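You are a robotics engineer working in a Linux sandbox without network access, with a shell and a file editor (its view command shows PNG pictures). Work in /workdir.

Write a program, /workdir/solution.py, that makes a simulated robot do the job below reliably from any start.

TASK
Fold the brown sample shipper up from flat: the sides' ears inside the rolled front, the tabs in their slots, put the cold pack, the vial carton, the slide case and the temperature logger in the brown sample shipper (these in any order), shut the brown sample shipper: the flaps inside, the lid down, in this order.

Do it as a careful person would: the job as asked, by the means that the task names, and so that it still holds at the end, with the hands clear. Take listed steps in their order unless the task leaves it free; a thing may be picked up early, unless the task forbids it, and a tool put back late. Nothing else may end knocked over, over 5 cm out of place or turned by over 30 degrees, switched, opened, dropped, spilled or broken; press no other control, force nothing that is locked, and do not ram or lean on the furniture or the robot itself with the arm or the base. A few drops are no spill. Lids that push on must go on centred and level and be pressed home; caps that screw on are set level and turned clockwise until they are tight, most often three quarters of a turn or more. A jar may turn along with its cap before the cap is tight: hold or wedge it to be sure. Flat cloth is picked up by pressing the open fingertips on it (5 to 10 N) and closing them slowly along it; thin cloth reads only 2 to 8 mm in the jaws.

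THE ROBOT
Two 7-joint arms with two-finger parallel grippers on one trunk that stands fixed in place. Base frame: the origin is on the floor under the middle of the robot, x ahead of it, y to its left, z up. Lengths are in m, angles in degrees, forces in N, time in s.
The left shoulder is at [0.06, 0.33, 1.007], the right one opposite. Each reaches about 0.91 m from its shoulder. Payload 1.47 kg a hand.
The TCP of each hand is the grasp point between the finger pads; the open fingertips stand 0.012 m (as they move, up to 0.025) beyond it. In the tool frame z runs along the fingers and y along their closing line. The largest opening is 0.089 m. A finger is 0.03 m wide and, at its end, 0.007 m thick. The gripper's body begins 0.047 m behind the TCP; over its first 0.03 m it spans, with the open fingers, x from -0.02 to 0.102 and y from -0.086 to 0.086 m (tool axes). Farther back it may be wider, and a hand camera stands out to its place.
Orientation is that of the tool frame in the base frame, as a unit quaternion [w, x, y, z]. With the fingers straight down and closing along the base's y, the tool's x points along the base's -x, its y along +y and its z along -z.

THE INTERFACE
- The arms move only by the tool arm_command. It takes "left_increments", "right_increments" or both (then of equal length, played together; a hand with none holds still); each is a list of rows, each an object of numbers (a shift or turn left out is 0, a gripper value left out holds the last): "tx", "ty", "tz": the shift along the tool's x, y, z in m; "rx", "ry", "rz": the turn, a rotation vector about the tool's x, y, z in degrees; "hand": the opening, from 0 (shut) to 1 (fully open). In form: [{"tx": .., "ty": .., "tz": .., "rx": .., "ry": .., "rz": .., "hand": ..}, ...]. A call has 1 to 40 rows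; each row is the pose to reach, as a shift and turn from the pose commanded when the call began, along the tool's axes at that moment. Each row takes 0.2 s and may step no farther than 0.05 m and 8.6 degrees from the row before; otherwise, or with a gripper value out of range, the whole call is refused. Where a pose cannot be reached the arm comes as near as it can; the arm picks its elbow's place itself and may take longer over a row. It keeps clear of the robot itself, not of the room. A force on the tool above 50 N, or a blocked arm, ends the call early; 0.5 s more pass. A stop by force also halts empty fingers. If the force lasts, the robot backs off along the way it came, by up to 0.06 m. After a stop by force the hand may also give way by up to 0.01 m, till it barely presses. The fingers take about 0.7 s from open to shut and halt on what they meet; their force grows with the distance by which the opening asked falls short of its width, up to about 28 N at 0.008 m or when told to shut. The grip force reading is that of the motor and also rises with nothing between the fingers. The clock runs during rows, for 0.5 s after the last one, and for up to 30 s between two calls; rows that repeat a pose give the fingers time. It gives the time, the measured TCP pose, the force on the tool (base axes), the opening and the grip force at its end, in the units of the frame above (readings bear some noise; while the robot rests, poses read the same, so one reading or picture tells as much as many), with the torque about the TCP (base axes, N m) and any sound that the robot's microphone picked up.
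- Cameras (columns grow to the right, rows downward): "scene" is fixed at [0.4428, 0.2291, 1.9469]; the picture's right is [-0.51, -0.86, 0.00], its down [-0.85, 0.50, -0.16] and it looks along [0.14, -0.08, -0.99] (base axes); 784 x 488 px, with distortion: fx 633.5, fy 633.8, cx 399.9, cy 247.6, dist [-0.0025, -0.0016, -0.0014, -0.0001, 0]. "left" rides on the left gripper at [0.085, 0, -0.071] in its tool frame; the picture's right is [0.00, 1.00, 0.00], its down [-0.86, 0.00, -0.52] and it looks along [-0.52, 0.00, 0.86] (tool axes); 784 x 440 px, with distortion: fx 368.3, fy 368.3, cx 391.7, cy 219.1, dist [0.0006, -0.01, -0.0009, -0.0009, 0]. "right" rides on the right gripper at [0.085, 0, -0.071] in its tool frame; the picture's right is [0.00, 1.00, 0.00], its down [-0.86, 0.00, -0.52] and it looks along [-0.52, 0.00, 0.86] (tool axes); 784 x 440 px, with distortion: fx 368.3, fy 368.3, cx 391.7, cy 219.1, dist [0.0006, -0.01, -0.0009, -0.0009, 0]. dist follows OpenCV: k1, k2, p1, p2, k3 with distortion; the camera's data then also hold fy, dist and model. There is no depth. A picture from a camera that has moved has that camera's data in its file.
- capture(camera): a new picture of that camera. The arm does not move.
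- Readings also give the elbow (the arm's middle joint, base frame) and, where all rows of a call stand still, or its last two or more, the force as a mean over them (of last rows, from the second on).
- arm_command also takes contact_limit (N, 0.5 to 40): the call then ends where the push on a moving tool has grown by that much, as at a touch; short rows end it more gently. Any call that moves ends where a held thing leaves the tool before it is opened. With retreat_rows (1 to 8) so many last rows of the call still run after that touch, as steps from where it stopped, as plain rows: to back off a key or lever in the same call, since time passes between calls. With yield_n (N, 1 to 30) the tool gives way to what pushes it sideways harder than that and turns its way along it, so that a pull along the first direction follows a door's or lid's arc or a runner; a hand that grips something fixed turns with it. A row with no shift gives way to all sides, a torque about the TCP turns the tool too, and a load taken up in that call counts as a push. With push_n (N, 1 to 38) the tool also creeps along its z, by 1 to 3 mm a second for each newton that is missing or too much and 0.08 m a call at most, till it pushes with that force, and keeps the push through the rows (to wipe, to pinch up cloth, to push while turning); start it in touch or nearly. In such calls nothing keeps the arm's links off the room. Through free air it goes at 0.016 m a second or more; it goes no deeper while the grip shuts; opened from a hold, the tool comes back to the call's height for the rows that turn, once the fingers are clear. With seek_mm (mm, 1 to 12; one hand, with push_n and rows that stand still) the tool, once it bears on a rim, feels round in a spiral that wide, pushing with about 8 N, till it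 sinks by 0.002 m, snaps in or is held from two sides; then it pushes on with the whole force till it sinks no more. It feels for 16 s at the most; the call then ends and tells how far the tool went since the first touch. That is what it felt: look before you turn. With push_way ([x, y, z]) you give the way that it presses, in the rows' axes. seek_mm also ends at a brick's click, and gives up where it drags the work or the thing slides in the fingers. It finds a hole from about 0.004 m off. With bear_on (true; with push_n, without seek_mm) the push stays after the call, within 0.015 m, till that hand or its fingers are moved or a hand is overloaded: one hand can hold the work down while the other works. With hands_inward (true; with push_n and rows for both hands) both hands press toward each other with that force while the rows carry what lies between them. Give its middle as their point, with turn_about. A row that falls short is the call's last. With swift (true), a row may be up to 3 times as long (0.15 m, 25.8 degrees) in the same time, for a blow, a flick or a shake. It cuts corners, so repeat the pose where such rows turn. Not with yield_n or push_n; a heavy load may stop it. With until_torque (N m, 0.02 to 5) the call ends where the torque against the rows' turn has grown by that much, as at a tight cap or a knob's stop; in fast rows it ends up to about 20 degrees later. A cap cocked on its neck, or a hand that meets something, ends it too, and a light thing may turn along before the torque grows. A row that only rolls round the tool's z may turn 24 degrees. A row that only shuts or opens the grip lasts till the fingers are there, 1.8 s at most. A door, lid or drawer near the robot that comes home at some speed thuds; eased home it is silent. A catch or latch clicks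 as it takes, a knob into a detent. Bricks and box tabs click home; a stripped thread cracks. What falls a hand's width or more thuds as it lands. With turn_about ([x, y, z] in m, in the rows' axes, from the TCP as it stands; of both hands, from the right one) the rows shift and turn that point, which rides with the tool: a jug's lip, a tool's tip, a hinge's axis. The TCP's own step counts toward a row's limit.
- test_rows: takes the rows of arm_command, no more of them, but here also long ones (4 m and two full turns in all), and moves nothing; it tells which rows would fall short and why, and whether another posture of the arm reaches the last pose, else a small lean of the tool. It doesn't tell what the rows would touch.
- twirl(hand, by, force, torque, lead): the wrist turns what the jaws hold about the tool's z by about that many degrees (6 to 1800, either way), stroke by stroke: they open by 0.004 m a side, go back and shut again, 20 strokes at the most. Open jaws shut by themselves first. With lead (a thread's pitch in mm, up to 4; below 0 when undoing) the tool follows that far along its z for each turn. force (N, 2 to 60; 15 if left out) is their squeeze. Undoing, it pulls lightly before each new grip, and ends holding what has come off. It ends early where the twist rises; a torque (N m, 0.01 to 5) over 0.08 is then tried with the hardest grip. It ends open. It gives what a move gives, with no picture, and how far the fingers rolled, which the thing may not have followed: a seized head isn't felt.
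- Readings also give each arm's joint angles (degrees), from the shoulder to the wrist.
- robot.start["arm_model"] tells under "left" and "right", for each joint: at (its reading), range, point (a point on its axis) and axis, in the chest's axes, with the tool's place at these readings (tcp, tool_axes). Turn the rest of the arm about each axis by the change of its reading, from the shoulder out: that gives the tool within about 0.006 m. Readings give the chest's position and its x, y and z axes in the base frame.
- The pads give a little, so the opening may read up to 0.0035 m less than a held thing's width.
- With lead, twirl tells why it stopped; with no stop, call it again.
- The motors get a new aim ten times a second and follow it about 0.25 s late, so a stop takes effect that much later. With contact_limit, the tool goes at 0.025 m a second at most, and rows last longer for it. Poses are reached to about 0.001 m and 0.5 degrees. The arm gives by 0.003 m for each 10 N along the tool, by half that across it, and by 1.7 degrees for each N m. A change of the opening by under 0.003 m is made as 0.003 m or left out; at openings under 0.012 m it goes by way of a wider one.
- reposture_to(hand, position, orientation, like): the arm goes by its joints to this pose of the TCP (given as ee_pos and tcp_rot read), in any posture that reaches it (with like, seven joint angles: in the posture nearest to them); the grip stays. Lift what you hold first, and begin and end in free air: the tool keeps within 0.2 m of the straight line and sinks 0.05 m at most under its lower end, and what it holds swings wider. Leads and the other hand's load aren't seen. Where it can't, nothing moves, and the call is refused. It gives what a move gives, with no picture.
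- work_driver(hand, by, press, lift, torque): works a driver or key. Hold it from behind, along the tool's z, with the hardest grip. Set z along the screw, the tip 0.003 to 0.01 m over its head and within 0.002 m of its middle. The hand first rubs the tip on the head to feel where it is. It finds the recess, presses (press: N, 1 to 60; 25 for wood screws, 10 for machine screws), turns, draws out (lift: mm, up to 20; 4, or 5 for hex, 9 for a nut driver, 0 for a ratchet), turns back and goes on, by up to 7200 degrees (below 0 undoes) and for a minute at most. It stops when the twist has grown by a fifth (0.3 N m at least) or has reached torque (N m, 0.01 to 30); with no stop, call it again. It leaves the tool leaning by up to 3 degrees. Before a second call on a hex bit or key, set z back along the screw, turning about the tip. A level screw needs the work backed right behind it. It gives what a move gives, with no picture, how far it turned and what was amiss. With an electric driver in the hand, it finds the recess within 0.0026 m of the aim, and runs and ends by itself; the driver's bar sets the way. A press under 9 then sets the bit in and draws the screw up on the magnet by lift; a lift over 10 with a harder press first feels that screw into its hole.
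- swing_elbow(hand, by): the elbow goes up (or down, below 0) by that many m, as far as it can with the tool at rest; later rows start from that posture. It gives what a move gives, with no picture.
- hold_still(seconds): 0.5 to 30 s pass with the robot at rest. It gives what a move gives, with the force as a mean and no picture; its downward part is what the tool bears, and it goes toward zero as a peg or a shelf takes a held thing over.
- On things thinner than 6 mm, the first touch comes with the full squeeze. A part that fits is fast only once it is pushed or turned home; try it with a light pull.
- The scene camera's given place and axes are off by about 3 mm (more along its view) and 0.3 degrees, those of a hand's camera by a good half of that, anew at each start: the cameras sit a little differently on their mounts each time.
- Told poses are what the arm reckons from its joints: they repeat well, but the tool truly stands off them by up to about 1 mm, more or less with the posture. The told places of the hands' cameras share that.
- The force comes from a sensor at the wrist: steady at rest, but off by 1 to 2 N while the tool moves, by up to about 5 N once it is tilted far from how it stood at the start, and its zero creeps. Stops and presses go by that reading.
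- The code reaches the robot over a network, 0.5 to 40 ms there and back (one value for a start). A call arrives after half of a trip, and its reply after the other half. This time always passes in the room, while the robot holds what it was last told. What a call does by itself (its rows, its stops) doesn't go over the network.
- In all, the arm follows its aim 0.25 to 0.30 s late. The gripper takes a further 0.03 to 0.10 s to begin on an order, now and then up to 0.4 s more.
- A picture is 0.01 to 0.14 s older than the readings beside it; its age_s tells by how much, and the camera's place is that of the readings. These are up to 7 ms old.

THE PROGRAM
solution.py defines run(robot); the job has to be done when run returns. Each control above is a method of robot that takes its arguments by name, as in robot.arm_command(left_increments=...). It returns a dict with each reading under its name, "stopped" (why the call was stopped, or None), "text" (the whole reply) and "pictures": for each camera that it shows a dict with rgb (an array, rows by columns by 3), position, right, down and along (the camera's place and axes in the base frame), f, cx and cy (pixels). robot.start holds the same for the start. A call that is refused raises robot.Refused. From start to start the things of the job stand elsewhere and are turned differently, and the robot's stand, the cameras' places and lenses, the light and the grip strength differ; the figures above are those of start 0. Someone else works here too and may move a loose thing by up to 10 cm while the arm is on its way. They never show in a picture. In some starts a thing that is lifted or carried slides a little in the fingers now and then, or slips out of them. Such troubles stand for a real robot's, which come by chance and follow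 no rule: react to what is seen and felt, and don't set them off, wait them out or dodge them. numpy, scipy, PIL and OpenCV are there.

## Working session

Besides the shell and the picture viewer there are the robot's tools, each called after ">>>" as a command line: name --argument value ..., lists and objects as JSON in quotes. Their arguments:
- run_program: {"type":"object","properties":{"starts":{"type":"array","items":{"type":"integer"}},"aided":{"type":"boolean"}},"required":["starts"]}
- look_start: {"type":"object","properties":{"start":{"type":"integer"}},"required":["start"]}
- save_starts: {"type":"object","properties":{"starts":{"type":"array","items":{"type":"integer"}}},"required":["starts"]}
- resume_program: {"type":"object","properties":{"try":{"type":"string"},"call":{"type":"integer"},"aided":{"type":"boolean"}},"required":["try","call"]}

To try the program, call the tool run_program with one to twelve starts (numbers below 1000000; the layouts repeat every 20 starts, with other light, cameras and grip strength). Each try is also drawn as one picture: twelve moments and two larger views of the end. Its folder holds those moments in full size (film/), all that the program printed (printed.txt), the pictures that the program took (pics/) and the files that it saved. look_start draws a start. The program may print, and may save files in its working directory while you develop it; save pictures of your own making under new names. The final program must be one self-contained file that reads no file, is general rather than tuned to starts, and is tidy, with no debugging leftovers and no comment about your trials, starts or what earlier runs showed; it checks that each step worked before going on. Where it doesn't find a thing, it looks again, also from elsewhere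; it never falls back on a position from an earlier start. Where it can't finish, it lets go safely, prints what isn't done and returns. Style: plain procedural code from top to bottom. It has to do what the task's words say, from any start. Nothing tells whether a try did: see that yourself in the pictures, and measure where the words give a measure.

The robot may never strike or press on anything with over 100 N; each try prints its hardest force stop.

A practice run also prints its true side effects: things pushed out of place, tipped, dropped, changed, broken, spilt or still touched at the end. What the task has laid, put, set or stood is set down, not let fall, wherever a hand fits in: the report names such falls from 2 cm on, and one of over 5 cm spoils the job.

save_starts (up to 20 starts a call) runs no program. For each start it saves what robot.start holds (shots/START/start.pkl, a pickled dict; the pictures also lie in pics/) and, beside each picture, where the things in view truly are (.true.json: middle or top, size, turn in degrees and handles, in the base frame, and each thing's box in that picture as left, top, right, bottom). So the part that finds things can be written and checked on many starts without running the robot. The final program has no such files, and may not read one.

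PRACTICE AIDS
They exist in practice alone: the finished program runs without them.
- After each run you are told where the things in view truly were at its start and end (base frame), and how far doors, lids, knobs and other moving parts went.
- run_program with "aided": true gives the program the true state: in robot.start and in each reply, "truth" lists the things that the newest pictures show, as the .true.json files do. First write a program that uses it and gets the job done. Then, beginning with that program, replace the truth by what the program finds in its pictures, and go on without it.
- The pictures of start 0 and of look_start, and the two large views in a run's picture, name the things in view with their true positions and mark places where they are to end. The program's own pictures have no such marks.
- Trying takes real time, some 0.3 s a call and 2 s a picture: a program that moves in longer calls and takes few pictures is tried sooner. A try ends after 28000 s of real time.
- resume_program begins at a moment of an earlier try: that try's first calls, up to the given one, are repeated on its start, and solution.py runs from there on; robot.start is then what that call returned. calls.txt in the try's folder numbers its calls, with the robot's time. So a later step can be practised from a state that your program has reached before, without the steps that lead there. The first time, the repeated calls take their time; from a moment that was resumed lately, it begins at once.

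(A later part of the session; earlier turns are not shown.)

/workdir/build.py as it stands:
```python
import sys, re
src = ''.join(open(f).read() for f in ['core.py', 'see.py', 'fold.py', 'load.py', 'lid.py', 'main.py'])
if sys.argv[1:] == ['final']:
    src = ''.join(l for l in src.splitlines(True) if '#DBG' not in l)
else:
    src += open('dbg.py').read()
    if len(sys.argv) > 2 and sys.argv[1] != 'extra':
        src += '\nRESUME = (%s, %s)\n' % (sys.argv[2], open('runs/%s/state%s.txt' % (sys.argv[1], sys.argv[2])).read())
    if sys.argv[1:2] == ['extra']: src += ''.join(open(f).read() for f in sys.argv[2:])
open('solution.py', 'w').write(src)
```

>>> run_program --starts '[202,207,208,211,212,214,218,213]'

```text
start 202: the program ran to its end; ended at 768 s after 503 calls; force stops 0; side effects: none; picture: runs/059_start202/film.png
truly, at the start (base frame, m): brown sample shipper middle [0.428, 0.086, 0.851], turned 9.0 degrees; cold pack middle [0.379, -0.2, 0.858], turned -6.0 degrees; brown sample shipper inside top [0.428, 0.088, 0.853], turned 9.0 degrees; vial carton middle [0.47, -0.187, 0.861], turned -91.0 degrees; slide case middle [0.527, -0.188, 0.858], turned -97.0 degrees; temperature logger middle [0.585, -0.1, 0.858], turned -78.0 degrees; brown sample shipper inner wall middle [0.453, -0.078, 0.851], turned to 0.0 degrees (shut 90.0, open 0.0); brown sample shipper wall top middle [0.449, -0.053, 0.851], turned to 0.0 degrees (shut 90.0, open 0.0); brown sample shipper left front ear middle [0.348, -0.044, 0.851], turned to -0.0 degrees (shut 90.0, open 0.0); brown sample shipper left side middle [0.33, 0.071, 0.851], turned to 0.0 degrees (shut 90.0, open 0.0); brown sample shipper front wall middle [0.445, -0.027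, 0.851], turned to -0.0 degrees (shut 90.0, open 0.0); brown sample shipper back wall middle [0.411, 0.199, 0.851], turned to -0.0 degrees (shut 90.0, open 0.0); brown sample shipper left back ear middle [0.314, 0.184, 0.851], turned to 0.0 degrees (shut 90.0, open 0.0); brown sample shipper right side middle [0.526, 0.101, 0.851], turned to 0.0 degrees (shut 90.0, open 0.0); hand pipette middle [0.69, -0.45, 0.985], turned -90.0 degrees; sample pot cap middle [0.669, -0.096, 0.901], turned -90.0 degrees
truly, at the end (base frame, m): brown sample shipper middle [0.419, -0.106, 0.851], turned -2.0 degrees; brown sample shipper inside top [0.419, -0.104, 0.853], turned -2.0 degrees; brown sample shipper wall top middle [0.416, -0.194, 0.896], turned to 92.8 degrees (shut 90.0, open 0.0); brown sample shipper front wall middle [0.416, -0.197, 0.874], turned to 89.4 degrees (shut 90.0, open 0.0); brown sample shipper inner wall middle [0.416, -0.19, 0.874], turned to 86.3 degrees (shut 90.0, open 0.0); brown sample shipper lid middle [0.42, -0.101, 0.893], turned to 91.8 degrees (shut 90.0, open 0.0); brown sample shipper left side middle [0.343, -0.103, 0.874], turned to 89.5 degrees (shut 90.0, open 0.0); brown sample shipper left lid wing middle [0.347, -0.101, 0.875], turned to 87.6 degrees (shut 90.0, open 0.0); thumb nut middle [0.401, -0.553, 0.876], turned -90.0 degrees; thumb nut middle [0.485, -0.553, 0.876], turned -90.0 degrees; purple vial middle [0.401, -0.595, 0.876], turned -90.0 degrees; brown sample shipper right lid wing middle [0.492, -0.106, 0.875], turned to 87.6 degrees (shut 90.0, open 0.0); brown sample shipper right side middle [0.496, -0.108, 0.874], turned to 89.5 degrees (shut 90.0, open 0.0); thermometer middle [0.569, -0.553, 0.904], turned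 -90.0 degrees; red vial middle [0.443, -0.595, 0.876], turned -90.0 degrees; hand pipette middle [0.69, -0.45, 0.985], turned -90.0 degrees
truly, parts that move: brown sample shipper inner wall turns from 90 (shut) to 0 (open) degrees: 0 at the start, 0 to 139.9 on the way, 86.3 at the end; brown sample shipper wall top turns from 90 (shut) to 0 (open) degrees: 0 at the start, 0 to 94.9 on the way, 92.8 at the end; brown sample shipper left front ear turns from 90 (shut) to 0 (open) degrees: -0 at the start, -8.4 to 162.1 on the way, 89.6 at the end; brown sample shipper left side turns from 90 (shut) to 0 (open) degrees: 0 at the start, 0 to 138.5 on the way, 89.5 at the end; brown sample shipper front wall turns from 90 (shut) to 0 (open) degrees: -0 at the start, -0.2 to 90.7 on the way, 89.4 at the end; brown sample shipper back wall turns from 90 (shut) to 0 (open) degrees: -0 at the start, -2 to 6.1 on the way, 6.1 at the end; brown sample shipper left back ear turns from 90 (shut) to 0 (open) degrees: 0 at the start, -8.4 to 161.4 on the way, 91.6 at the end; brown sample shipper right side turns from 90 (shut) to 0 (open) degrees: 0 at the start, 0 to 136.8 on the way, 89.5 at the end
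The shipper is folded, loaded and shut.

start 207: the program ran to its end; ended at 801 s after 521 calls; force stops 0; side effects: none; picture: runs/059_start207/film.png
truly, at the start (base frame, m): brown sample shipper middle [0.453, 0.109, 0.851], turned 25.0 degrees; cold pack middle [0.374, -0.125, 0.858], turned -165.0 degrees; brown sample shipper inside top [0.452, 0.111, 0.853], turned 25.0 degrees; vial carton middle [0.457, -0.158, 0.861], turned -82.0 degrees; slide case middle [0.521, -0.19, 0.858], turned -106.0 degrees; temperature logger middle [0.634, -0.134, 0.858], turned 51.0 degrees; brown sample shipper left back ear middle [0.315, 0.171, 0.851], turned to 0.0 degrees (shut 90.0, open 0.0); brown sample shipper left side middle [0.362, 0.068, 0.851], turned to 0.0 degrees (shut 90.0, open 0.0); brown sample shipper back wall middle [0.405, 0.213, 0.851], turned to -0.0 degrees (shut 90.0, open 0.0); brown sample shipper left lid wing middle [0.277, 0.277, 0.851], turned to 0.0 degrees (shut 90.0, open 0.0); brown sample shipper lid middle [0.36, 0.312, 0.851], turned to -0.0 degrees (shut 90.0, open 0.0); brown sample shipper right back ear middle [0.495, 0.253, 0.851], turned to 0.0 degrees (shut 90.0, open 0.0); brown sample shipper right side middle [0.543, 0.15, 0.851], turned to 0.0 degrees (shut 90.0, open 0.0); brown sample shipper left front ear middle [0.411, -0.038, 0.851], turned to -0.0 degrees (shut 90.0, open 0.0); brown sample shipper front wall middle [0.5, 0.005, 0.851], turned to -0.0 degrees (shut 90.0, open 0.0); brown sample shipper wall top middle [0.511, -0.018, 0.851], turned to 0.0 degrees (shut 90.0, open 0.0)
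truly, at the end (base frame, m): brown sample shipper middle [0.444, -0.104, 0.851], turned -2.0 degrees; brown sample shipper inside top [0.444, -0.103, 0.853], turned -2.0 degrees; brown sample shipper wall top middle [0.44, -0.193, 0.896], turned to 92.2 degrees (shut 90.0, open 0.0); brown sample shipper left front ear middle [0.392, -0.19, 0.874], turned to 89.6 degrees (shut 90.0, open 0.0); brown sample shipper front wall middle [0.44, -0.196, 0.874], turned to 89.4 degrees (shut 90.0, open 0.0); brown sample shipper inner wall middle [0.44, -0.189, 0.874], turned to 86.9 degrees (shut 90.0, open 0.0); thumb nut middle [0.401, -0.503, 0.876], turned -90.0 degrees; brown sample shipper lid flap middle [0.441, -0.182, 0.874], turned to 100.4 degrees (shut 90.0, open 0.0); purple vial middle [0.401, -0.545, 0.876], turned -90.0 degrees; thumb nut middle [0.485, -0.503, 0.876], turned -90.0 degrees; brown sample shipper left lid wing middle [0.371, -0.099, 0.877], turned to 87.5 degrees (shut 90.0, open 0.0); brown sample shipper left side middle [0.367, -0.101, 0.874], turned to 89.4 degrees (shut 90.0, open 0.0); brown sample shipper lid middle [0.444, -0.1, 0.894], turned to 90.9 degrees (shut 90.0, open 0.0); red vial middle [0.443, -0.545, 0.876], turned -90.0 degrees; thermometer middle [0.569, -0.503, 0.904], turned -90.0 degrees; yellow vial middle [0.485, -0.545, 0.876], turned -90.0 degrees
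truly, parts that move: brown sample shipper left back ear turns from 90 (shut) to 0 (open) degrees: 0 at the start, -5 to 163.2 on the way, 90.1 at the end; brown sample shipper left side turns from 90 (shut) to 0 (open) degrees: 0 at the start, 0 to 136.9 on the way, 89.4 at the end; brown sample shipper back wall turns from 90 (shut) to 0 (open) degrees: -0 at the start, -2 to 6.5 on the way, 6.4 at the end; brown sample shipper left lid wing turns from 90 (shut) to 0 (open) degrees: 0 at the start, 0 to 104.8 on the way, 87.5 at the end; brown sample shipper lid turns from 90 (shut) to 0 (open) degrees: -0 at the start, -1 to 90.9 on the way, 90.9 at the end; brown sample shipper right back ear turns from 90 (shut) to 0 (open) degrees: 0 at the start, -4.1 to 160 on the way, 90.1 at the end; brown sample shipper right side turns from 90 (shut) to 0 (open) degrees: 0 at the start, 0 to 136.5 on the way, 89.4 at the end; brown sample shipper left front ear turns from 90 (shut) to 0 (open) degrees: -0 at the start, -5 to 163.6 on the way, 89.6 at the end
Trouble: the fingers met something on the way to the cold pack.
The shipper is folded, loaded and shut.

start 208: the program ran to its end; ended at 730 s after 495 calls; force stops 0; side effects: none; picture: runs/059_start208/film.png
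truly, at the start (base frame, m): brown sample shipper middle [0.405, 0.064, 0.851], turned -29.0 degrees; cold pack middle [0.331, -0.214, 0.858], turned -138.0 degrees; brown sample shipper inside top [0.406, 0.065, 0.853], turned -29.0 degrees; vial carton middle [0.414, -0.199, 0.861], turned -83.0 degrees; slide case middle [0.469, -0.238, 0.858], turned 87.0 degrees; temperature logger middle [0.551, -0.178, 0.858], turned 162.0 degrees; brown sample shipper left front ear middle [0.262, 0.009, 0.851], turned to -0.0 degrees (shut 90.0, open 0.0); brown sample shipper left side middle [0.318, 0.112, 0.851], turned to 0.0 degrees (shut 90.0, open 0.0); brown sample shipper front wall middle [0.351, -0.036, 0.851], turned to -0.0 degrees (shut 90.0, open 0.0); brown sample shipper inner wall middle [0.326, -0.081, 0.851], turned to 0.0 degrees (shut 90.0, open 0.0); brown sample shipper wall top middle [0.338, -0.059, 0.851], turned to 0.0 degrees (shut 90.0, open 0.0); brown sample shipper right front ear middle [0.436, -0.086, 0.851], turned to -0.0 degrees (shut 90.0, open 0.0); sample pot cap middle [0.619, -0.146, 0.901], turned -90.0 degrees; brown sample shipper right side middle [0.492, 0.016, 0.851], turned to 0.0 degrees (shut 90.0, open 0.0); brown sample shipper left back ear middle [0.373, 0.211, 0.851], turned to 0.0 degrees (shut 90.0, open 0.0); brown sample shipper back wall middle [0.46, 0.164, 0.851], turned to -0.0 degrees (shut 90.0, open 0.0)
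truly, at the end (base frame, m): brown sample shipper middle [0.392, -0.107, 0.851], turned -4.0 degrees; brown sample shipper inside top [0.392, -0.106, 0.853], turned -4.0 degrees; brown sample shipper wall top middle [0.386, -0.196, 0.896], turned to 91.4 degrees (shut 90.0, open 0.0); brown sample shipper left front ear middle [0.338, -0.193, 0.874], turned to 89.6 degrees (shut 90.0, open 0.0); brown sample shipper front wall middle [0.386, -0.199, 0.874], turned to 89.4 degrees (shut 90.0, open 0.0); brown sample shipper inner wall middle [0.386, -0.192, 0.874], turned to 87.7 degrees (shut 90.0, open 0.0); brown sample shipper lid flap middle [0.387, -0.185, 0.874], turned to 100.4 degrees (shut 90.0, open 0.0); brown sample shipper lid middle [0.392, -0.103, 0.894], turned to 91.0 degrees (shut 90.0, open 0.0); brown sample shipper left lid wing middle [0.319, -0.101, 0.877], turned to 87.5 degrees (shut 90.0, open 0.0); brown sample shipper left side middle [0.315, -0.103, 0.874], turned to 89.3 degrees (shut 90.0, open 0.0); brown sample shipper right lid wing middle [0.464, -0.11, 0.877], turned to 87.5 degrees (shut 90.0, open 0.0); brown sample shipper right side middle [0.468, -0.112, 0.874], turned to 89.3 degrees (shut 90.0, open 0.0); fresh pipette tip middle [0.622, 0.43, 0.912], turned -90.0 degrees; hand pipette middle [0.64, -0.5, 0.985], turned -90.0 degrees; thumb nut middle [0.351, -0.603, 0.876], turned -90.0 degrees; fresh pipette tip middle [0.622, 0.449, 0.912], turned -90.0 degrees
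truly, parts that move: brown sample shipper left front ear turns from 90 (shut) to 0 (open) degrees: -0 at the start, -10.3 to 163.8 on the way, 89.6 at the end; brown sample shipper left side turns from 90 (shut) to 0 (open) degrees: 0 at the start, 0 to 139.4 on the way, 89.3 at the end; brown sample shipper front wall turns from 90 (shut) to 0 (open) degrees: -0 at the start, -0.2 to 90.8 on the way, 89.4 at the end; brown sample shipper inner wall turns from 90 (shut) to 0 (open) degrees: 0 at the start, 0 to 140.2 on the way, 87.7 at the end; brown sample shipper wall top turns from 90 (shut) to 0 (open) degrees: 0 at the start, 0 to 93.5 on the way, 91.4 at the end; brown sample shipper right front ear turns from 90 (shut) to 0 (open) degrees: -0 at the start, -3.1 to 160.9 on the way, 89.6 at the end; brown sample shipper right side turns from 90 (shut) to 0 (open) degrees: 0 at the start, 0 to 135.9 on the way, 89.3 at the end; brown sample shipper left back ear turns from 90 (shut) to 0 (open) degrees: 0 at the start, -10.3 to 161.9 on the way, 91.3 at the end
The shipper is folded, loaded and shut.

start 211: the program ran to its end; ended at 879 s after 606 calls; force stops 3, the hardest at 50 N; side effects: none; picture: runs/059_start211/film.png
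truly, at the start (base frame, m): brown sample shipper middle [0.364, 0.125, 0.851], turned -4.0 degrees; cold pack middle [0.337, -0.121, 0.858], turned -80.0 degrees; brown sample shipper inside top [0.364, 0.127, 0.853], turned -4.0 degrees; vial carton middle [0.415, -0.096, 0.861], turned -148.0 degrees; slide case middle [0.482, -0.094, 0.858], turned -81.0 degrees; temperature logger middle [0.562, -0.109, 0.858], turned -105.0 degrees; brown sample shipper right side middle [0.463, 0.119, 0.851], turned to 0.0 degrees (shut 90.0, open 0.0); brown sample shipper back wall middle [0.371, 0.239, 0.851], turned to -0.0 degrees (shut 90.0, open 0.0); brown sample shipper left side middle [0.265, 0.131, 0.851], turned to -0.0 degrees (shut 90.0, open 0.0); brown sample shipper front wall middle [0.357, 0.011, 0.851], turned to -0.0 degrees (shut 90.0, open 0.0); brown sample shipper right back ear middle [0.469, 0.233, 0.851], turned to 0.0 degrees (shut 90.0, open 0.0); brown sample shipper left back ear middle [0.272, 0.245, 0.851], turned to 0.0 degrees (shut 90.0, open 0.0); brown sample shipper wall top middle [0.355, -0.015, 0.851], turned to 0.0 degrees (shut 90.0, open 0.0); brown sample shipper right front ear middle [0.455, 0.003, 0.851], turned to -0.0 degrees (shut 90.0, open 0.0); brown sample shipper left front ear middle [0.258, 0.015, 0.851], turned to -0.0 degrees (shut 90.0, open 0.0); brown sample shipper inner wall middle [0.354, -0.04, 0.851], turned to 0.0 degrees (shut 90.0, open 0.0)
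truly, at the end (base frame, m): brown sample shipper middle [0.36, -0.105, 0.851], turned -2.0 degrees; brown sample shipper inside top [0.36, -0.103, 0.853], turned -2.0 degrees; brown sample shipper wall top middle [0.357, -0.193, 0.896], turned to 92.6 degrees (shut 90.0, open 0.0); thumb nut middle [0.351, -0.453, 0.876], turned -90.0 degrees; brown sample shipper front wall middle [0.356, -0.196, 0.874], turned to 89.4 degrees (shut 90.0, open 0.0); brown sample shipper left front ear middle [0.308, -0.191, 0.874], turned to 89.6 degrees (shut 90.0, open 0.0); brown sample shipper inner wall middle [0.357, -0.189, 0.874], turned to 86.5 degrees (shut 90.0, open 0.0); brown sample shipper lid flap middle [0.357, -0.182, 0.873], turned to 100.3 degrees (shut 90.0, open 0.0); thumb nut middle [0.435, -0.453, 0.876], turned -90.0 degrees; thermometer middle [0.519, -0.453, 0.904], turned -90.0 degrees; purple vial middle [0.351, -0.495, 0.876], turned -90.0 degrees; red vial middle [0.393, -0.495, 0.876], turned -90.0 degrees; pipette plunger middle [0.64, -0.35, 1.096], slid to -0.0 (shut 0.0, open 0.014); yellow vial middle [0.435, -0.495, 0.876], turned -90.0 degrees; hand pipette middle [0.64, -0.35, 0.985], turned -90.0 degrees; brown sample shipper lid middle [0.361, -0.1, 0.893], turned to 91.5 degrees (shut 90.0, open 0.0)
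truly, parts that move: brown sample shipper right side turns from 90 (shut) to 0 (open) degrees: 0 at the start, 0 to 135 on the way, 89.4 at the end; brown sample shipper back wall turns from 90 (shut) to 0 (open) degrees: -0 at the start, -2 to 90.6 on the way, 90.6 at the end; brown sample shipper left side turns from 90 (shut) to 0 (open) degrees: -0 at the start, -0.1 to 146 on the way, 89.5 at the end; brown sample shipper front wall turns from 90 (shut) to 0 (open) degrees: -0 at the start, -0.2 to 90.8 on the way, 89.4 at the end; brown sample shipper right back ear turns from 90 (shut) to 0 (open) degrees: 0 at the start, -1.5 to 160.7 on the way, 91 at the end; brown sample shipper left back ear turns from 90 (shut) to 0 (open) degrees: 0 at the start, -27.6 to 164 on the way, 93 at the end; brown sample shipper wall top turns from 90 (shut) to 0 (open) degrees: 0 at the start, 0 to 94.7 on the way, 92.6 at the end; brown sample shipper right front ear turns from 90 (shut) to 0 (open) degrees: -0 at the start, -1.5 to 162.3 on the way, 89.6 at the end
Trouble: stopped in row 4 (right hand): the force on the tool passed its limit at 50 N (the readings are from after the stop); the commanded pose is now the measured one.
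Trouble: stopped in row 3 (right hand): the force on the tool passed its limit at 50 N (the readings are from after the stop); the commanded pose is now the measured one.
Trouble: stopped in row 4 (right hand): the force on the tool passed its limit at 50 N (the readings are from after the stop); the commanded pose is now the measured one.
The shipper is folded, loaded and shut.

start 212: the program ran to its end; ended at 758 s after 515 calls; force stops 0; side effects: none; picture: runs/059_start212/film.png
truly, at the start (base frame, m): brown sample shipper middle [0.403, 0.091, 0.851], turned 12.0 degrees; cold pack middle [0.304, -0.131, 0.858], turned -91.0 degrees; brown sample shipper inside top [0.403, 0.092, 0.853], turned 12.0 degrees; vial carton middle [0.385, -0.157, 0.861], turned -99.0 degrees; slide case middle [0.476, -0.173, 0.858], turned -71.0 degrees; temperature logger middle [0.575, -0.211, 0.858], turned -84.0 degrees; brown sample shipper left side middle [0.306, 0.069, 0.851], turned to 0.0 degrees (shut 90.0, open 0.0); brown sample shipper back wall middle [0.379, 0.202, 0.851], turned to -0.0 degrees (shut 90.0, open 0.0); brown sample shipper left back ear middle [0.282, 0.18, 0.851], turned to 0.0 degrees (shut 90.0, open 0.0); brown sample shipper right side middle [0.5, 0.112, 0.851], turned to 0.0 degrees (shut 90.0, open 0.0); brown sample shipper front wall middle [0.428, -0.021, 0.851], turned to -0.0 degrees (shut 90.0, open 0.0); brown sample shipper right back ear middle [0.476, 0.223, 0.851], turned to 0.0 degrees (shut 90.0, open 0.0); brown sample shipper left front ear middle [0.332, -0.045, 0.851], turned to -0.0 degrees (shut 90.0, open 0.0); brown sample shipper wall top middle [0.433, -0.046, 0.851], turned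 to 0.0 degrees (shut 90.0, open 0.0); brown sample shipper right front ear middle [0.525, -0.002, 0.851], turned to -0.0 degrees (shut 90.0, open 0.0); brown sample shipper inner wall middle [0.439, -0.071, 0.851], turned to 0.0 degrees (shut 90.0, open 0.0)
truly, at the end (base frame, m): brown sample shipper middle [0.396, -0.107, 0.851], turned -4.0 degrees; brown sample shipper inside top [0.396, -0.106, 0.853], turned -4.0 degrees; brown sample shipper wall top middle [0.39, -0.196, 0.896], turned to 92.6 degrees (shut 90.0, open 0.0); brown sample shipper left front ear middle [0.342, -0.192, 0.874], turned to 89.6 degrees (shut 90.0, open 0.0); brown sample shipper front wall middle [0.39, -0.199, 0.874], turned to 89.4 degrees (shut 90.0, open 0.0); brown sample shipper inner wall middle [0.39, -0.192, 0.874], turned to 86.5 degrees (shut 90.0, open 0.0); brown sample shipper lid flap middle [0.391, -0.185, 0.873], turned to 100.4 degrees (shut 90.0, open 0.0); pipette plunger middle [0.64, -0.45, 1.096], slid to -0.0 (shut 0.0, open 0.014); brown sample shipper lid middle [0.396, -0.103, 0.893], turned to 91.5 degrees (shut 90.0, open 0.0); thumb nut middle [0.351, -0.553, 0.876], turned -90.0 degrees; brown sample shipper left lid wing middle [0.323, -0.1, 0.876], turned to 87.6 degrees (shut 90.0, open 0.0); brown sample shipper left side middle [0.319, -0.102, 0.874], turned to 89.4 degrees (shut 90.0, open 0.0); hand pipette middle [0.64, -0.45, 0.985], turned -90.0 degrees; thumb nut middle [0.435, -0.553, 0.876], turned -90.0 degrees; thermometer middle [0.519, -0.553, 0.904], turned -90.0 degrees; brown sample shipper right lid wing middle [0.468, -0.11, 0.876], turned to 87.5 degrees (shut 90.0, open 0.0)
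truly, parts that move: brown sample shipper left side turns from 90 (shut) to 0 (open) degrees: 0 at the start, 0 to 136.5 on the way, 89.4 at the end; brown sample shipper back wall turns from 90 (shut) to 0 (open) degrees: -0 at the start, -1.9 to 0.3 on the way, -1.9 at the end; brown sample shipper left back ear turns from 90 (shut) to 0 (open) degrees: 0 at the start, -4.3 to 161.2 on the way, 91.4 at the end; brown sample shipper right side turns from 90 (shut) to 0 (open) degrees: 0 at the start, 0 to 136.3 on the way, 89.4 at the end; brown sample shipper front wall turns from 90 (shut) to 0 (open) degrees: -0 at the start, -0.2 to 90.8 on the way, 89.4 at the end; brown sample shipper right back ear turns from 90 (shut) to 0 (open) degrees: 0 at the start, -3.8 to 162.2 on the way, 91.9 at the end; brown sample shipper left front ear turns from 90 (shut) to 0 (open) degrees: -0 at the start, -4.4 to 162 on the way, 89.6 at the end; brown sample shipper wall top turns from 90 (shut) to 0 (open) degrees: 0 at the start, 0 to 94.8 on the way, 92.6 at the end
The shipper is folded, loaded and shut.

start 214: the program ran to its end; ended at 769 s after 528 calls; force stops 0; side effects: none; picture: runs/059_start214/film.png
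truly, at the start (base frame, m): brown sample shipper middle [0.479, 0.132, 0.851], turned -20.0 degrees; cold pack middle [0.372, -0.181, 0.858], turned -85.0 degrees; brown sample shipper inside top [0.48, 0.133, 0.853], turned -20.0 degrees; vial carton middle [0.455, -0.128, 0.861], turned 87.0 degrees; slide case middle [0.517, -0.183, 0.858], turned -76.0 degrees; temperature logger middle [0.601, -0.174, 0.858], turned -118.0 degrees; brown sample shipper left front ear middle [0.346, 0.057, 0.851], turned to -0.0 degrees (shut 90.0, open 0.0); brown sample shipper left side middle [0.386, 0.166, 0.851], turned to 0.0 degrees (shut 90.0, open 0.0); brown sample shipper front wall middle [0.439, 0.025, 0.851], turned to -0.0 degrees (shut 90.0, open 0.0); brown sample shipper wall top middle [0.43, 0.0, 0.851], turned to 0.0 degrees (shut 90.0, open 0.0); brown sample shipper inner wall middle [0.421, -0.024, 0.851], turned to 0.0 degrees (shut 90.0, open 0.0); brown sample shipper left back ear middle [0.426, 0.273, 0.851], turned to 0.0 degrees (shut 90.0, open 0.0); brown sample shipper right front ear middle [0.531, -0.012, 0.851], turned to -0.0 degrees (shut 90.0, open 0.0); brown sample shipper right side middle [0.572, 0.097, 0.851], turned to 0.0 degrees (shut 90.0, open 0.0); brown sample shipper back wall middle [0.519, 0.239, 0.851], turned to -0.0 degrees (shut 90.0, open 0.0); used pipette tip middle [0.617, 0.043, 0.853], turned -160.0 degrees
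truly, at the end (base frame, m): brown sample shipper middle [0.472, -0.102, 0.851], turned -2.0 degrees; brown sample shipper inside top [0.472, -0.101, 0.853], turned -2.0 degrees; brown sample shipper wall top middle [0.468, -0.191, 0.896], turned to 91.7 degrees (shut 90.0, open 0.0); brown sample shipper left front ear middle [0.42, -0.189, 0.874], turned to 89.6 degrees (shut 90.0, open 0.0); thumb nut middle [0.401, -0.503, 0.876], turned -90.0 degrees; brown sample shipper front wall middle [0.468, -0.194, 0.874], turned to 89.4 degrees (shut 90.0, open 0.0); brown sample shipper inner wall middle [0.468, -0.187, 0.874], turned to 87.4 degrees (shut 90.0, open 0.0); brown sample shipper lid flap middle [0.469, -0.18, 0.874], turned to 100.7 degrees (shut 90.0, open 0.0); purple vial middle [0.401, -0.545, 0.876], turned -90.0 degrees; thumb nut middle [0.485, -0.503, 0.876], turned -90.0 degrees; brown sample shipper left side middle [0.395, -0.099, 0.874], turned to 89.3 degrees (shut 90.0, open 0.0); brown sample shipper left lid wing middle [0.399, -0.098, 0.877], turned to 87.5 degrees (shut 90.0, open 0.0); red vial middle [0.443, -0.545, 0.876], turned -90.0 degrees; thermometer middle [0.569, -0.503, 0.904], turned -90.0 degrees; brown sample shipper lid middle [0.472, -0.098, 0.894], turned to 91.1 degrees (shut 90.0, open 0.0); yellow vial middle [0.485, -0.545, 0.876], turned -90.0 degrees
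truly, parts that move: brown sample shipper left front ear turns from 90 (shut) to 0 (open) degrees: -0 at the start, -12.1 to 162.2 on the way, 89.6 at the end; brown sample shipper left side turns from 90 (shut) to 0 (open) degrees: 0 at the start, 0 to 140.2 on the way, 89.3 at the end; brown sample shipper front wall turns from 90 (shut) to 0 (open) degrees: -0 at the start, -0.1 to 90.8 on the way, 89.4 at the end; brown sample shipper wall top turns from 90 (shut) to 0 (open) degrees: 0 at the start, -0.2 to 93.9 on the way, 91.7 at the end; brown sample shipper inner wall turns from 90 (shut) to 0 (open) degrees: 0 at the start, 0 to 140.3 on the way, 87.4 at the end; brown sample shipper left back ear turns from 90 (shut) to 0 (open) degrees: 0 at the start, -12.1 to 163.1 on the way, 91.4 at the end; brown sample shipper right front ear turns from 90 (shut) to 0 (open) degrees: -0 at the start, -2.1 to 160.1 on the way, 89.6 at the end; brown sample shipper right side turns from 90 (shut) to 0 (open) degrees: 0 at the start, 0 to 135.4 on the way, 89.3 at the end
The shipper is folded, loaded and shut.

start 218: the program ran to its end; ended at 812 s after 535 calls; force stops 0; side effects: none; picture: runs/059_start218/film.png
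truly, at the start (base frame, m): brown sample shipper middle [0.373, 0.161, 0.851], turned 11.0 degrees; cold pack middle [0.322, -0.082, 0.858], turned -117.0 degrees; brown sample shipper inside top [0.372, 0.162, 0.853], turned 11.0 degrees; vial carton middle [0.406, -0.13, 0.861], turned -76.0 degrees; slide case middle [0.479, -0.101, 0.858], turned -93.0 degrees; temperature logger middle [0.559, -0.108, 0.858], turned 85.0 degrees; brown sample shipper inner wall middle [0.404, -0.002, 0.851], turned to 0.0 degrees (shut 90.0, open 0.0); brown sample shipper back wall middle [0.351, 0.273, 0.851], turned to -0.0 degrees (shut 90.0, open 0.0); brown sample shipper left side middle [0.275, 0.142, 0.851], turned to 0.0 degrees (shut 90.0, open 0.0); brown sample shipper wall top middle [0.4, 0.023, 0.851], turned to 0.0 degrees (shut 90.0, open 0.0); brown sample shipper left back ear middle [0.254, 0.253, 0.851], turned to 0.0 degrees (shut 90.0, open 0.0); brown sample shipper left front ear middle [0.298, 0.027, 0.851], turned to -0.0 degrees (shut 90.0, open 0.0); brown sample shipper right side middle [0.47, 0.18, 0.851], turned to 0.0 degrees (shut 90.0, open 0.0); brown sample shipper front wall middle [0.395, 0.049, 0.851], turned to -0.0 degrees (shut 90.0, open 0.0); brown sample shipper right back ear middle [0.448, 0.291, 0.851], turned to 0.0 degrees (shut 90.0, open 0.0); hand pipette middle [0.64, -0.35, 0.985], turned -90.0 degrees
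truly, at the end (base frame, m): brown sample shipper middle [0.367, -0.106, 0.851], turned 0.0 degrees; brown sample shipper inside top [0.367, -0.104, 0.853], turned 0.0 degrees; brown sample shipper wall top middle [0.366, -0.194, 0.896], turned to 91.9 degrees (shut 90.0, open 0.0); thumb nut middle [0.351, -0.453, 0.876], turned -90.0 degrees; brown sample shipper left front ear middle [0.318, -0.194, 0.874], turned to 89.6 degrees (shut 90.0, open 0.0); brown sample shipper front wall middle [0.366, -0.197, 0.874], turned to 89.4 degrees (shut 90.0, open 0.0); brown sample shipper inner wall middle [0.366, -0.19, 0.874], turned to 87.2 degrees (shut 90.0, open 0.0); brown sample shipper lid flap middle [0.366, -0.184, 0.874], turned to 100.5 degrees (shut 90.0, open 0.0); thumb nut middle [0.435, -0.453, 0.876], turned -90.0 degrees; thermometer middle [0.519, -0.453, 0.904], turned -90.0 degrees; purple vial middle [0.351, -0.495, 0.876], turned -90.0 degrees; red vial middle [0.393, -0.495, 0.876], turned -90.0 degrees; yellow vial middle [0.435, -0.495, 0.876], turned -90.0 degrees; hand pipette middle [0.64, -0.35, 0.985], turned -90.0 degrees; brown sample shipper lid middle [0.367, -0.101, 0.894], turned to 91.1 degrees (shut 90.0, open 0.0); vial holder middle [0.435, -0.495, 0.888], turned -90.0 degrees
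truly, parts that move: brown sample shipper inner wall turns from 90 (shut) to 0 (open) degrees: 0 at the start, 0 to 139.3 on the way, 87.2 at the end; brown sample shipper back wall turns from 90 (shut) to 0 (open) degrees: -0 at the start, -1.9 to 90.6 on the way, 90.6 at the end; brown sample shipper left side turns from 90 (shut) to 0 (open) degrees: 0 at the start, 0 to 136.9 on the way, 89.3 at the end; brown sample shipper wall top turns from 90 (shut) to 0 (open) degrees: 0 at the start, 0 to 94.2 on the way, 91.9 at the end; brown sample shipper left back ear turns from 90 (shut) to 0 (open) degrees: 0 at the start, -5 to 162.7 on the way, 92.2 at the end; brown sample shipper left front ear turns from 90 (shut) to 0 (open) degrees: -0 at the start, -5.1 to 161.9 on the way, 89.6 at the end; brown sample shipper right side turns from 90 (shut) to 0 (open) degrees: 0 at the start, 0 to 136.9 on the way, 89.3 at the end; brown sample shipper front wall turns from 90 (shut) to 0 (open) degrees: -0 at the start, -0.2 to 90.8 on the way, 89.4 at the end
The shipper is folded, loaded and shut.

start 213: the program ran to its end; ended at 778 s after 507 calls; force stops 0; side effects: none; picture: runs/059_start213/film.png
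truly, at the start (base frame, m): brown sample shipper middle [0.384, 0.195, 0.851], turned -15.0 degrees; cold pack middle [0.33, -0.074, 0.858], turned -94.0 degrees; brown sample shipper inside top [0.385, 0.197, 0.853], turned -15.0 degrees; vial carton middle [0.413, -0.09, 0.861], turned 83.0 degrees; slide case middle [0.478, -0.104, 0.858], turned -74.0 degrees; temperature logger middle [0.54, -0.138, 0.858], turned -92.0 degrees; brown sample shipper front wall middle [0.354, 0.085, 0.851], turned to -0.0 degrees (shut 90.0, open 0.0); brown sample shipper left side middle [0.288, 0.222, 0.851], turned to 0.0 degrees (shut 90.0, open 0.0); brown sample shipper wall top middle [0.347, 0.06, 0.851], turned to 0.0 degrees (shut 90.0, open 0.0); brown sample shipper left front ear middle [0.258, 0.109, 0.851], turned to -0.0 degrees (shut 90.0, open 0.0); brown sample shipper right side middle [0.48, 0.169, 0.851], turned to 0.0 degrees (shut 90.0, open 0.0); brown sample shipper inner wall middle [0.34, 0.036, 0.851], turned to 0.0 degrees (shut 90.0, open 0.0); brown sample shipper right front ear middle [0.449, 0.057, 0.851], turned to -0.0 degrees (shut 90.0, open 0.0); brown sample shipper back wall middle [0.414, 0.306, 0.851], turned to -0.0 degrees (shut 90.0, open 0.0); brown sample shipper left back ear middle [0.319, 0.331, 0.851], turned to 0.0 degrees (shut 90.0, open 0.0); brown sample shipper right back ear middle [0.51, 0.279, 0.851], turned to 0.0 degrees (shut 90.0, open 0.0)
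truly, at the end (base frame, m): brown sample shipper middle [0.38, -0.105, 0.851], turned -1.0 degrees; brown sample shipper inside top [0.38, -0.103, 0.853], turned -1.0 degrees; brown sample shipper wall top middle [0.378, -0.194, 0.896], turned to 91.6 degrees (shut 90.0, open 0.0); thumb nut middle [0.351, -0.453, 0.876], turned -90.0 degrees; brown sample shipper left front ear middle [0.329, -0.192, 0.874], turned to 89.6 degrees (shut 90.0, open 0.0); brown sample shipper front wall middle [0.378, -0.197, 0.874], turned to 89.4 degrees (shut 90.0, open 0.0); brown sample shipper inner wall middle [0.378, -0.19, 0.874], turned to 87.5 degrees (shut 90.0, open 0.0); brown sample shipper lid flap middle [0.378, -0.183, 0.874], turned to 99.4 degrees (shut 90.0, open 0.0); thumb nut middle [0.435, -0.453, 0.876], turned -90.0 degrees; thermometer middle [0.519, -0.453, 0.904], turned -90.0 degrees; purple vial middle [0.351, -0.495, 0.876], turned -90.0 degrees; red vial middle [0.393, -0.495, 0.876], turned -90.0 degrees; yellow vial middle [0.435, -0.495, 0.876], turned -90.0 degrees; hand pipette middle [0.64, -0.35, 0.985], turned -90.0 degrees; brown sample shipper lid middle [0.38, -0.101, 0.894], turned to 91.1 degrees (shut 90.0, open 0.0); vial holder middle [0.435, -0.495, 0.888], turned -90.0 degrees
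truly, parts that move: brown sample shipper front wall turns from 90 (shut) to 0 (open) degrees: -0 at the start, -0.1 to 90.8 on the way, 89.4 at the end; brown sample shipper left side turns from 90 (shut) to 0 (open) degrees: 0 at the start, -0.1 to 140.4 on the way, 89.3 at the end; brown sample shipper wall top turns from 90 (shut) to 0 (open) degrees: 0 at the start, 0 to 93.9 on the way, 91.6 at the end; brown sample shipper left front ear turns from 90 (shut) to 0 (open) degrees: -0 at the start, -12.5 to 161.6 on the way, 89.6 at the end; brown sample shipper right side turns from 90 (shut) to 0 (open) degrees: 0 at the start, 0 to 134.8 on the way, 89.3 at the end; brown sample shipper inner wall turns from 90 (shut) to 0 (open) degrees: 0 at the start, 0 to 140.5 on the way, 87.5 at the end; brown sample shipper right front ear turns from 90 (shut) to 0 (open) degrees: -0 at the start, -1.1 to 160.5 on the way, 89.6 at the end; brown sample shipper back wall turns from 90 (shut) to 0 (open) degrees: -0 at the start, -2 to 90.6 on the way, 90.6 at the end
The shipper is folded, loaded and shut.
```

```bash
cd /workdir; ls runs/059_start211; ls runs/059_start211/film; grep -n -i "stop\|force" runs/059_start211/calls.txt | head; sed -n 1,5p runs/059_start211/calls.txt | cut -c1-200
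```

```text
calls.txt
film
film.png
pics
printed.txt
solution.py
00_0s.png
01_64s.png
02_107s.png
03_177s.png
04_299s.png
05_398s.png
06_505s.png
07_576s.png
08_676s.png
09_788s.png
10_800s.png
11_879s.png
1 1.4 s reposture_to
2 3.4 s reposture_to
3 3.4 s capture
4 3.5 s capture
5 3.5 s capture
```

View /workdir/runs/059_start211/film.png

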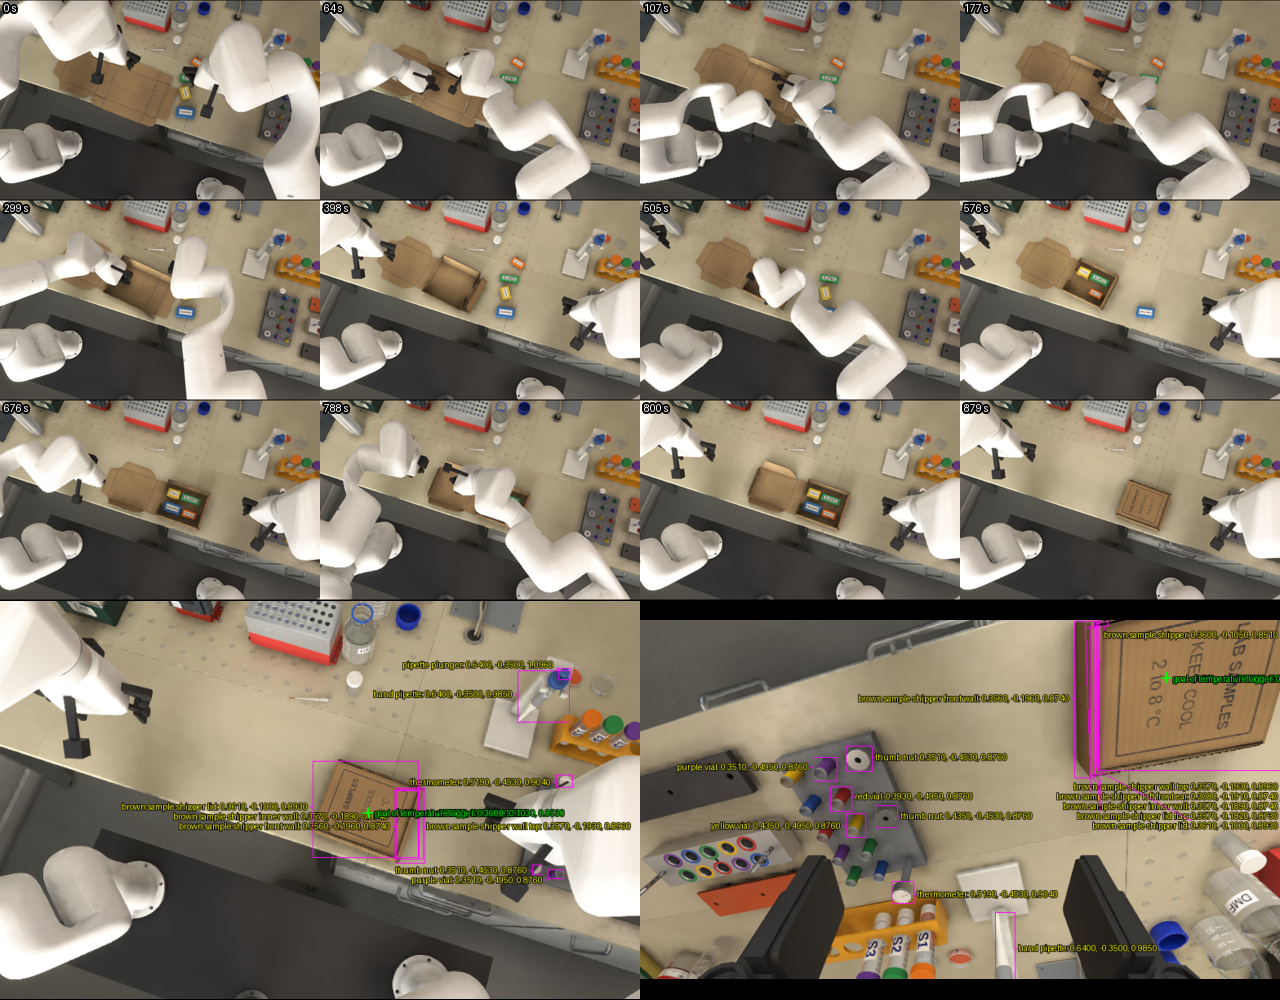

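```bash
cd /workdir && awk '$2>60 && $2<270' runs/059_start211/calls.txt | awk '{printf "%s:%s:%s ", $1, $2, substr($4,1,4)} END {print ""}' | fold -w 200 | head -30; grep -l "passed its limit" runs/0[5]*_start*/log.txt; for f in $(grep -l "passed its limit" runs/05[3-8]*_start*/log.txt); do echo "## $f"; grep -B4 "STOP.*passed its limit" $f | cut -c1-160 | head -16; done
```

```text
45:61.0:arm_ 46:63.6:arm_ 47:68.1:hold 48:69.7:arm_ 49:71.0:arm_ 50:72.0:arm_ 51:73.0:arm_ 52:73.7:arm_ 53:77.1:arm_ 54:78.0:arm_ 55:80.8:arm_ 56:80.8:capt 57:80.9:capt 58:80.9:capt 59:85.4:arm_ 60:86
.7:arm_ 61:87.9:arm_ 62:88.8:arm_ 63:89.6:arm_ 64:89.6:capt 65:89.7:capt 66:89.7:capt 67:91.4:arm_ 68:93.4:arm_ 69:94.5:arm_ 70:95.5:arm_ 71:96.4:arm_ 72:97.2:arm_ 73:98.0:arm_ 74:99.4:arm_ 75:100.6:a
rm_ 76:101.7:arm_ 77:102.5:arm_ 78:103.5:arm_ 79:104.4:arm_ 80:105.4:arm_ 81:107.4:hold 82:108.2:arm_ 83:108.9:arm_ 84:109.9:arm_ 85:111.4:arm_ 86:113.1:arm_ 87:114.0:arm_ 88:117.0:arm_ 89:118.5:arm_ 
90:119.5:arm_ 91:121.7:arm_ 92:121.7:capt 93:121.7:capt 94:121.8:capt 95:125.5:arm_ 96:126.8:arm_ 97:128.0:arm_ 98:129.2:arm_ 99:129.9:arm_ 100:129.9:capt 101:130.0:capt 102:130.0:capt 103:131.7:arm_ 
104:133.7:arm_ 105:134.8:arm_ 106:135.8:arm_ 107:136.5:arm_ 108:137.3:arm_ 109:138.1:arm_ 110:139.4:arm_ 111:140.8:arm_ 112:142.4:arm_ 113:143.4:arm_ 114:146.3:arm_ 115:147.9:arm_ 116:148.8:arm_ 117:1
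50.9:arm_ 118:151.0:capt 119:151.0:capt 120:151.1:capt 121:154.8:arm_ 122:156.1:arm_ 123:157.2:arm_ 124:158.4:arm_ 125:159.1:arm_ 126:159.2:capt 127:159.2:capt 128:159.3:capt 129:160.8:arm_ 130:163.6:
arm_ 131:164.7:arm_ 132:165.8:arm_ 133:166.6:arm_ 134:167.3:arm_ 135:168.1:arm_ 136:169.4:arm_ 137:170.6:arm_ 138:171.6:arm_ 139:172.5:arm_ 140:173.5:arm_ 141:174.4:arm_ 142:176.5:hold 143:177.2:arm_ 
144:178.0:arm_ 145:178.9:arm_ 146:180.5:arm_ 147:182.0:arm_ 148:183.0:arm_ 149:185.9:arm_ 150:188.3:arm_ 151:189.2:arm_ 152:191.3:arm_ 153:191.4:capt 154:191.4:capt 155:191.5:capt 156:195.4:arm_ 157:1
96.5:arm_ 158:197.7:arm_ 159:198.8:arm_ 160:199.6:arm_ 161:199.6:capt 162:199.7:capt 163:199.7:capt 164:201.4:arm_ 165:203.4:arm_ 166:204.6:arm_ 167:205.5:arm_ 168:206.3:arm_ 169:207.0:arm_ 170:207.8:
arm_ 171:209.2:arm_ 172:210.3:arm_ 173:211.7:arm_ 174:212.6:arm_ 175:213.6:arm_ 176:214.5:arm_ 177:215.5:arm_ 178:217.5:hold 179:218.3:arm_ 180:219.0:arm_ 181:220.0:arm_ 182:221.4:arm_ 183:222.7:arm_ 
184:225.3:arm_ 185:229.8:hold 186:231.5:arm_ 187:239.9:arm_ 188:239.9:capt 189:239.9:capt 190:240.0:capt 191:241.9:arm_ 192:244.7:arm_ 193:248.2:hold 194:250.0:arm_ 195:252.3:arm_ 196:255.1:arm_ 197:2
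58.6:hold 198:260.5:arm_ 199:261.6:arm_ 200:262.8:arm_ 201:264.0:arm_ 202:264.7:arm_ 203:267.7:arm_ 204:268.4:arm_ 
runs/052_start29/log.txt
runs/053_start71/log.txt
runs/057_start100/log.txt
runs/057_start104/log.txt
## runs/053_start71/log.txt
102.2 lift 7.3 L(-17 -1 -1) R(11 3 22) LS=9
103.2 lift 12.2 L(-18 -1 -2) R(11 3 22) LS=16
104.2 lift 19.8 L(-16 1 1) R(11 3 22) LS=26
109.0 free L(-0 0 0) R(-0 -1 25) LS=9
   STOP stopped in row 4 (right hand): the force on the tool passed its limit at 50 N (the reading
## runs/057_start100/log.txt
lean 10 8 30
644.7 pressed [-62.4 -95.2  42.9] L(5 8 26) R(1 -0 2) LS=89 RS=89 RBe=90 IW=121 | (1 -12) 4.7 
646.4 shut [-62.9 -95.9  42.8] 9.700000000000001 L(1 4 24) R(-1 -2 1) WT=58 | (2 -13) 3.7 1
648.0 light [-64.1 -96.8  42.6] 12.4 0 L(1 1 22) R(-1 -2 1) WT=52 | (-1 -14) 4.7 1
   STOP stopped in row 2 (left hand): the force on the tool passed its limit at 50 N (the readings
## runs/057_start104/log.txt
947.6 lower 144 L(-4 3 -0) R(5 -2 0) LID=52 | (-4 -4) -0.6 
948.5 lower 148 L(-3 2 -0) R(5 -1 -0) LID=56 | (-5 -4) -0.6 
949.5 lower 153 L(-3 1 -1) R(5 -0 0) LID=62 | (-5 -3) -0.6 
951.0 off L(1 0 0) R(0 -0 -0) LW=87 RW=87 | (-4 -3) -1.6 
   STOP stopped in row 14 (left hand): the force on the tool passed its limit at 52 N (the reading
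```

```bash
cd /workdir && sed -n '/===== 2/,/===== 3/p' runs/053_start71/log.txt | cut -c1-230 | head -60; echo; grep -B6 -A3 "passed its limit" runs/052_start29/log.txt | cut -c1-230 | head -24
```

```text
===== 2 raise the near side and bend the back ears in 78.8 call 57
 87.2 hold L(-0 0 0) R(-1 -0 26) 
   look [362.5 123.5  -4.5] err [-0.5 -1.5  0.5] n 106 [213, 147, 26] stray [0, 0, 0] call 65
 98.1 push 42.5 0.0 44.3 -0.2 -0.3 L(-10 -1 2) R(4 2 23) 
 99.3 push 38.0 -0.3 43.5 -0.1 -0.3 L(-19 -1 5) R(11 3 21) 
100.2 push 38.0 0.4 43.4 -0.1 -0.3 L(-19 -2 5) R(12 3 22) 
101.2 lift 2.0 L(-15 -1 -1) R(11 3 21) LS=3
102.2 lift 7.3 L(-17 -1 -1) R(11 3 22) LS=9
103.2 lift 12.2 L(-18 -1 -2) R(11 3 22) LS=16
104.2 lift 19.8 L(-16 1 1) R(11 3 22) LS=26
109.0 free L(-0 0 0) R(-0 -1 25) LS=9
   STOP stopped in row 4 (right hand): the force on the tool passed its limit at 50 N (the reading
TROUBLE stopped in row 4 (right hand): the force on the tool passed its limit at 50 N (the readings are from after the stop); the commanded pose is now the measured one [('left_ee_pos', [0.2287, 0.0996, 0.8745]), ('left_joint angl
110.5 end L(-1 0 -0) R(0 -0 1) LS=8 RS=78 LFe=0 RFe=-1 LBe=0 RBe=-1 FW=0 WT=0 IW=0 BW=0 LID=0? LW=0? RW=0? FL=0? | (5 2) -1.5 
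   look [367.8 123.5  -5.5] err [-0.2 -1.5  0.5] n 132 [153, 139, 31] stray [544, 0, 0] call 93
129.9 hold L(-1 0 -0) R(-1 1 26) 
   look [368.2 123.5  -5.5] err [ 0.2 -1.5  0.5] n 90 [121, 139, 0] stray [0, 0, 0] call 101
142.0 push 42.5 -1.1 44.4 -0.7 -0.3 L(-7 0 1) R(2 1 26) 
143.2 push 37.5 -1.4 43.9 -2.8 -0.3 L(-18 -1 2) R(10 3 22) LS=4
144.1 lift 2.9 L(-17 -1 1) R(10 3 23) LS=12
145.1 lift 8.8 L(-14 0 1) R(9 3 23) LS=20
146.1 lift 15.3 L(-15 -2 1) R(10 3 23) LS=29
147.1 lift 21.9 L(-15 2 4) R(10 3 23) LS=39
151.6 free L(-1 -0 -0) R(3 1 26) LS=17
154.4 45 [0.013, 0.419, 1.287] L(-5 -1 -3) R(6 2 24) LS=50 | (4 1) -0.5 
157.0 max [-26.2  24.9] L(-11 -0 6) R(7 2 24) LS=140 LFe=-9 LBe=-9 | (4 1) -0.5 
163.1 rest L(-0 0 0) R(6 2 24) LS=81 LFe=-3 LBe=-3 | (4 1) -0.5 
   look [368.2 123.5  -5.5] err [-3.8 -0.5  0.5] n 17 [100, 57, 0] stray [36, 0, 0] call 128
176.4 ear L(-0 0 0) R(6 1 25) LS=74 LBe=170 | (4 1) -1.5 
181.8 ear rest L(-1 -0 -0) R(5 1 25) LBe=97 | (4 1) -0.5 
186.8 ear L(-1 1 0) R(5 1 25) RS=74 RBe=158 | (3 1) -0.5 
192.1 ear rest L(-1 0 -0) R(5 1 25) RBe=90 | (3 1) -1.5 
   unwound left [39.8, -43.7, -22.7, 122.5, -15.6, 98.3, -144.4] None
   look [370.  123.   -6.4] err [-0.  -1.   0.6] n 138 [177, 167, 30] stray [668, 0, 0] call 147
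===== 3 bend the front ears in and crease the front 209.3 call 147

   look [516.6  78.8  -3. ] err [-0.4  0.8  0. ] n 126 [229, 206, 26] stray [0, 0, 0] call 70
104.0 push 42.5 -2.0 45.1 -0.2 -0.2 L(-6 0 6) R(2 2 23) 
105.2 push 37.5 -0.7 45.0 -0.2 -0.2 L(-16 1 8) R(8 5 21) 
106.3 push 35.9 1.2 45.0 -0.2 -0.2 L(-16 -1 5) R(9 3 21) 
107.2 lift 1.3 L(-16 -2 -1) R(9 3 21) LS=2
108.2 lift 7.4 L(-14 -3 -2) R(9 3 21) LS=10
   STOP stopped in row 2 (right hand): the force on the tool passed its limit at 50 N (the reading
TROUBLE stopped in row 2 (right hand): the force on the tool passed its limit at 50 N (the readings are from after the stop); the commanded pose is now the measured one [('left_ee_pos', [0.3838, 0.0509, 0.8868]), ('left_joint angl
109.4 end L(0 -0 0) R(-0 1 1) LS=0 RS=78 LFe=0 RFe=-1 LBe=0 RBe=-1? FW=0 WT=0 IW=0 BW=0 LID=0? LW=0? RW=0? FL=0? | (3 -1) -0.0 
   look [519.5  78.7  -3.1] err [-0.5  0.7 -0.1] n 145 [188, 137, 53] stray [0, 0, 0] call 91
127.8 hold L(0 -0 -0) R(-2 -1 27) 
```

```bash
cd /workdir && python3 build.py && cat jt.py && cat jl.py
```

```text
import json, sys, numpy as np
np.set_printoptions(precision=0, suppress=True, linewidth=200)
run, hand, t0, t1 = sys.argv[1], sys.argv[2], float(sys.argv[3]), float(sys.argv[4])
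thr = float(sys.argv[5]) if len(sys.argv) > 5 else 15
last = None
for l in open('runs/%s/log.jsonl' % run):
    r = json.loads(l)
    if t0 <= r['t'] <= t1:
        j = np.array(r[hand + '_joint angles'])
        if last is None or np.abs(j - last).max() > thr:
            print('%6.1f' % r['t'], np.array(r[hand + '_ee_pos']) * 1000, j, 'elb', np.array(r[hand + '_elbow']) * 1000, 'F', np.array(r[hand + '_ft_force']), 'aim', np.array(r['aim_' + hand][0]))
            last = j
import json, sys, glob, re, numpy as np
for run in sorted(glob.glob('runs/%s_start*' % sys.argv[1])):
    marks = [(float(m.group(2)), int(m.group(1))) for m in re.finditer(r'===== (\d+) .* ([\d.]+) call', open(run + '/log.txt').read())]
    out = {}
    for l in open(run + '/log.jsonl'):
        r = json.loads(l); step = max(n for t, n in marks if t < r['t'] + 0.01)
        for h in ('left', 'right'):
            j = r[h + '_joint angles']
            for name, v, bad in (('j1', abs(j[0]), abs(j[0]) > 135), ('j3', abs(j[2]), abs(j[2]) > 160), ('j5', abs(j[4]), abs(j[4]) > 150), ('-j6', -j[5], j[5] < -5), ('j7', abs(j[6]), abs(j[6]) > 171)):
                if bad: k = '%d%s:%s' % (step, h[0].upper(), name); out[k] = max(out.get(k, 0), round(v))
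    print(run[5:], ' '.join('%s=%d' % kv for kv in out.items()))
```

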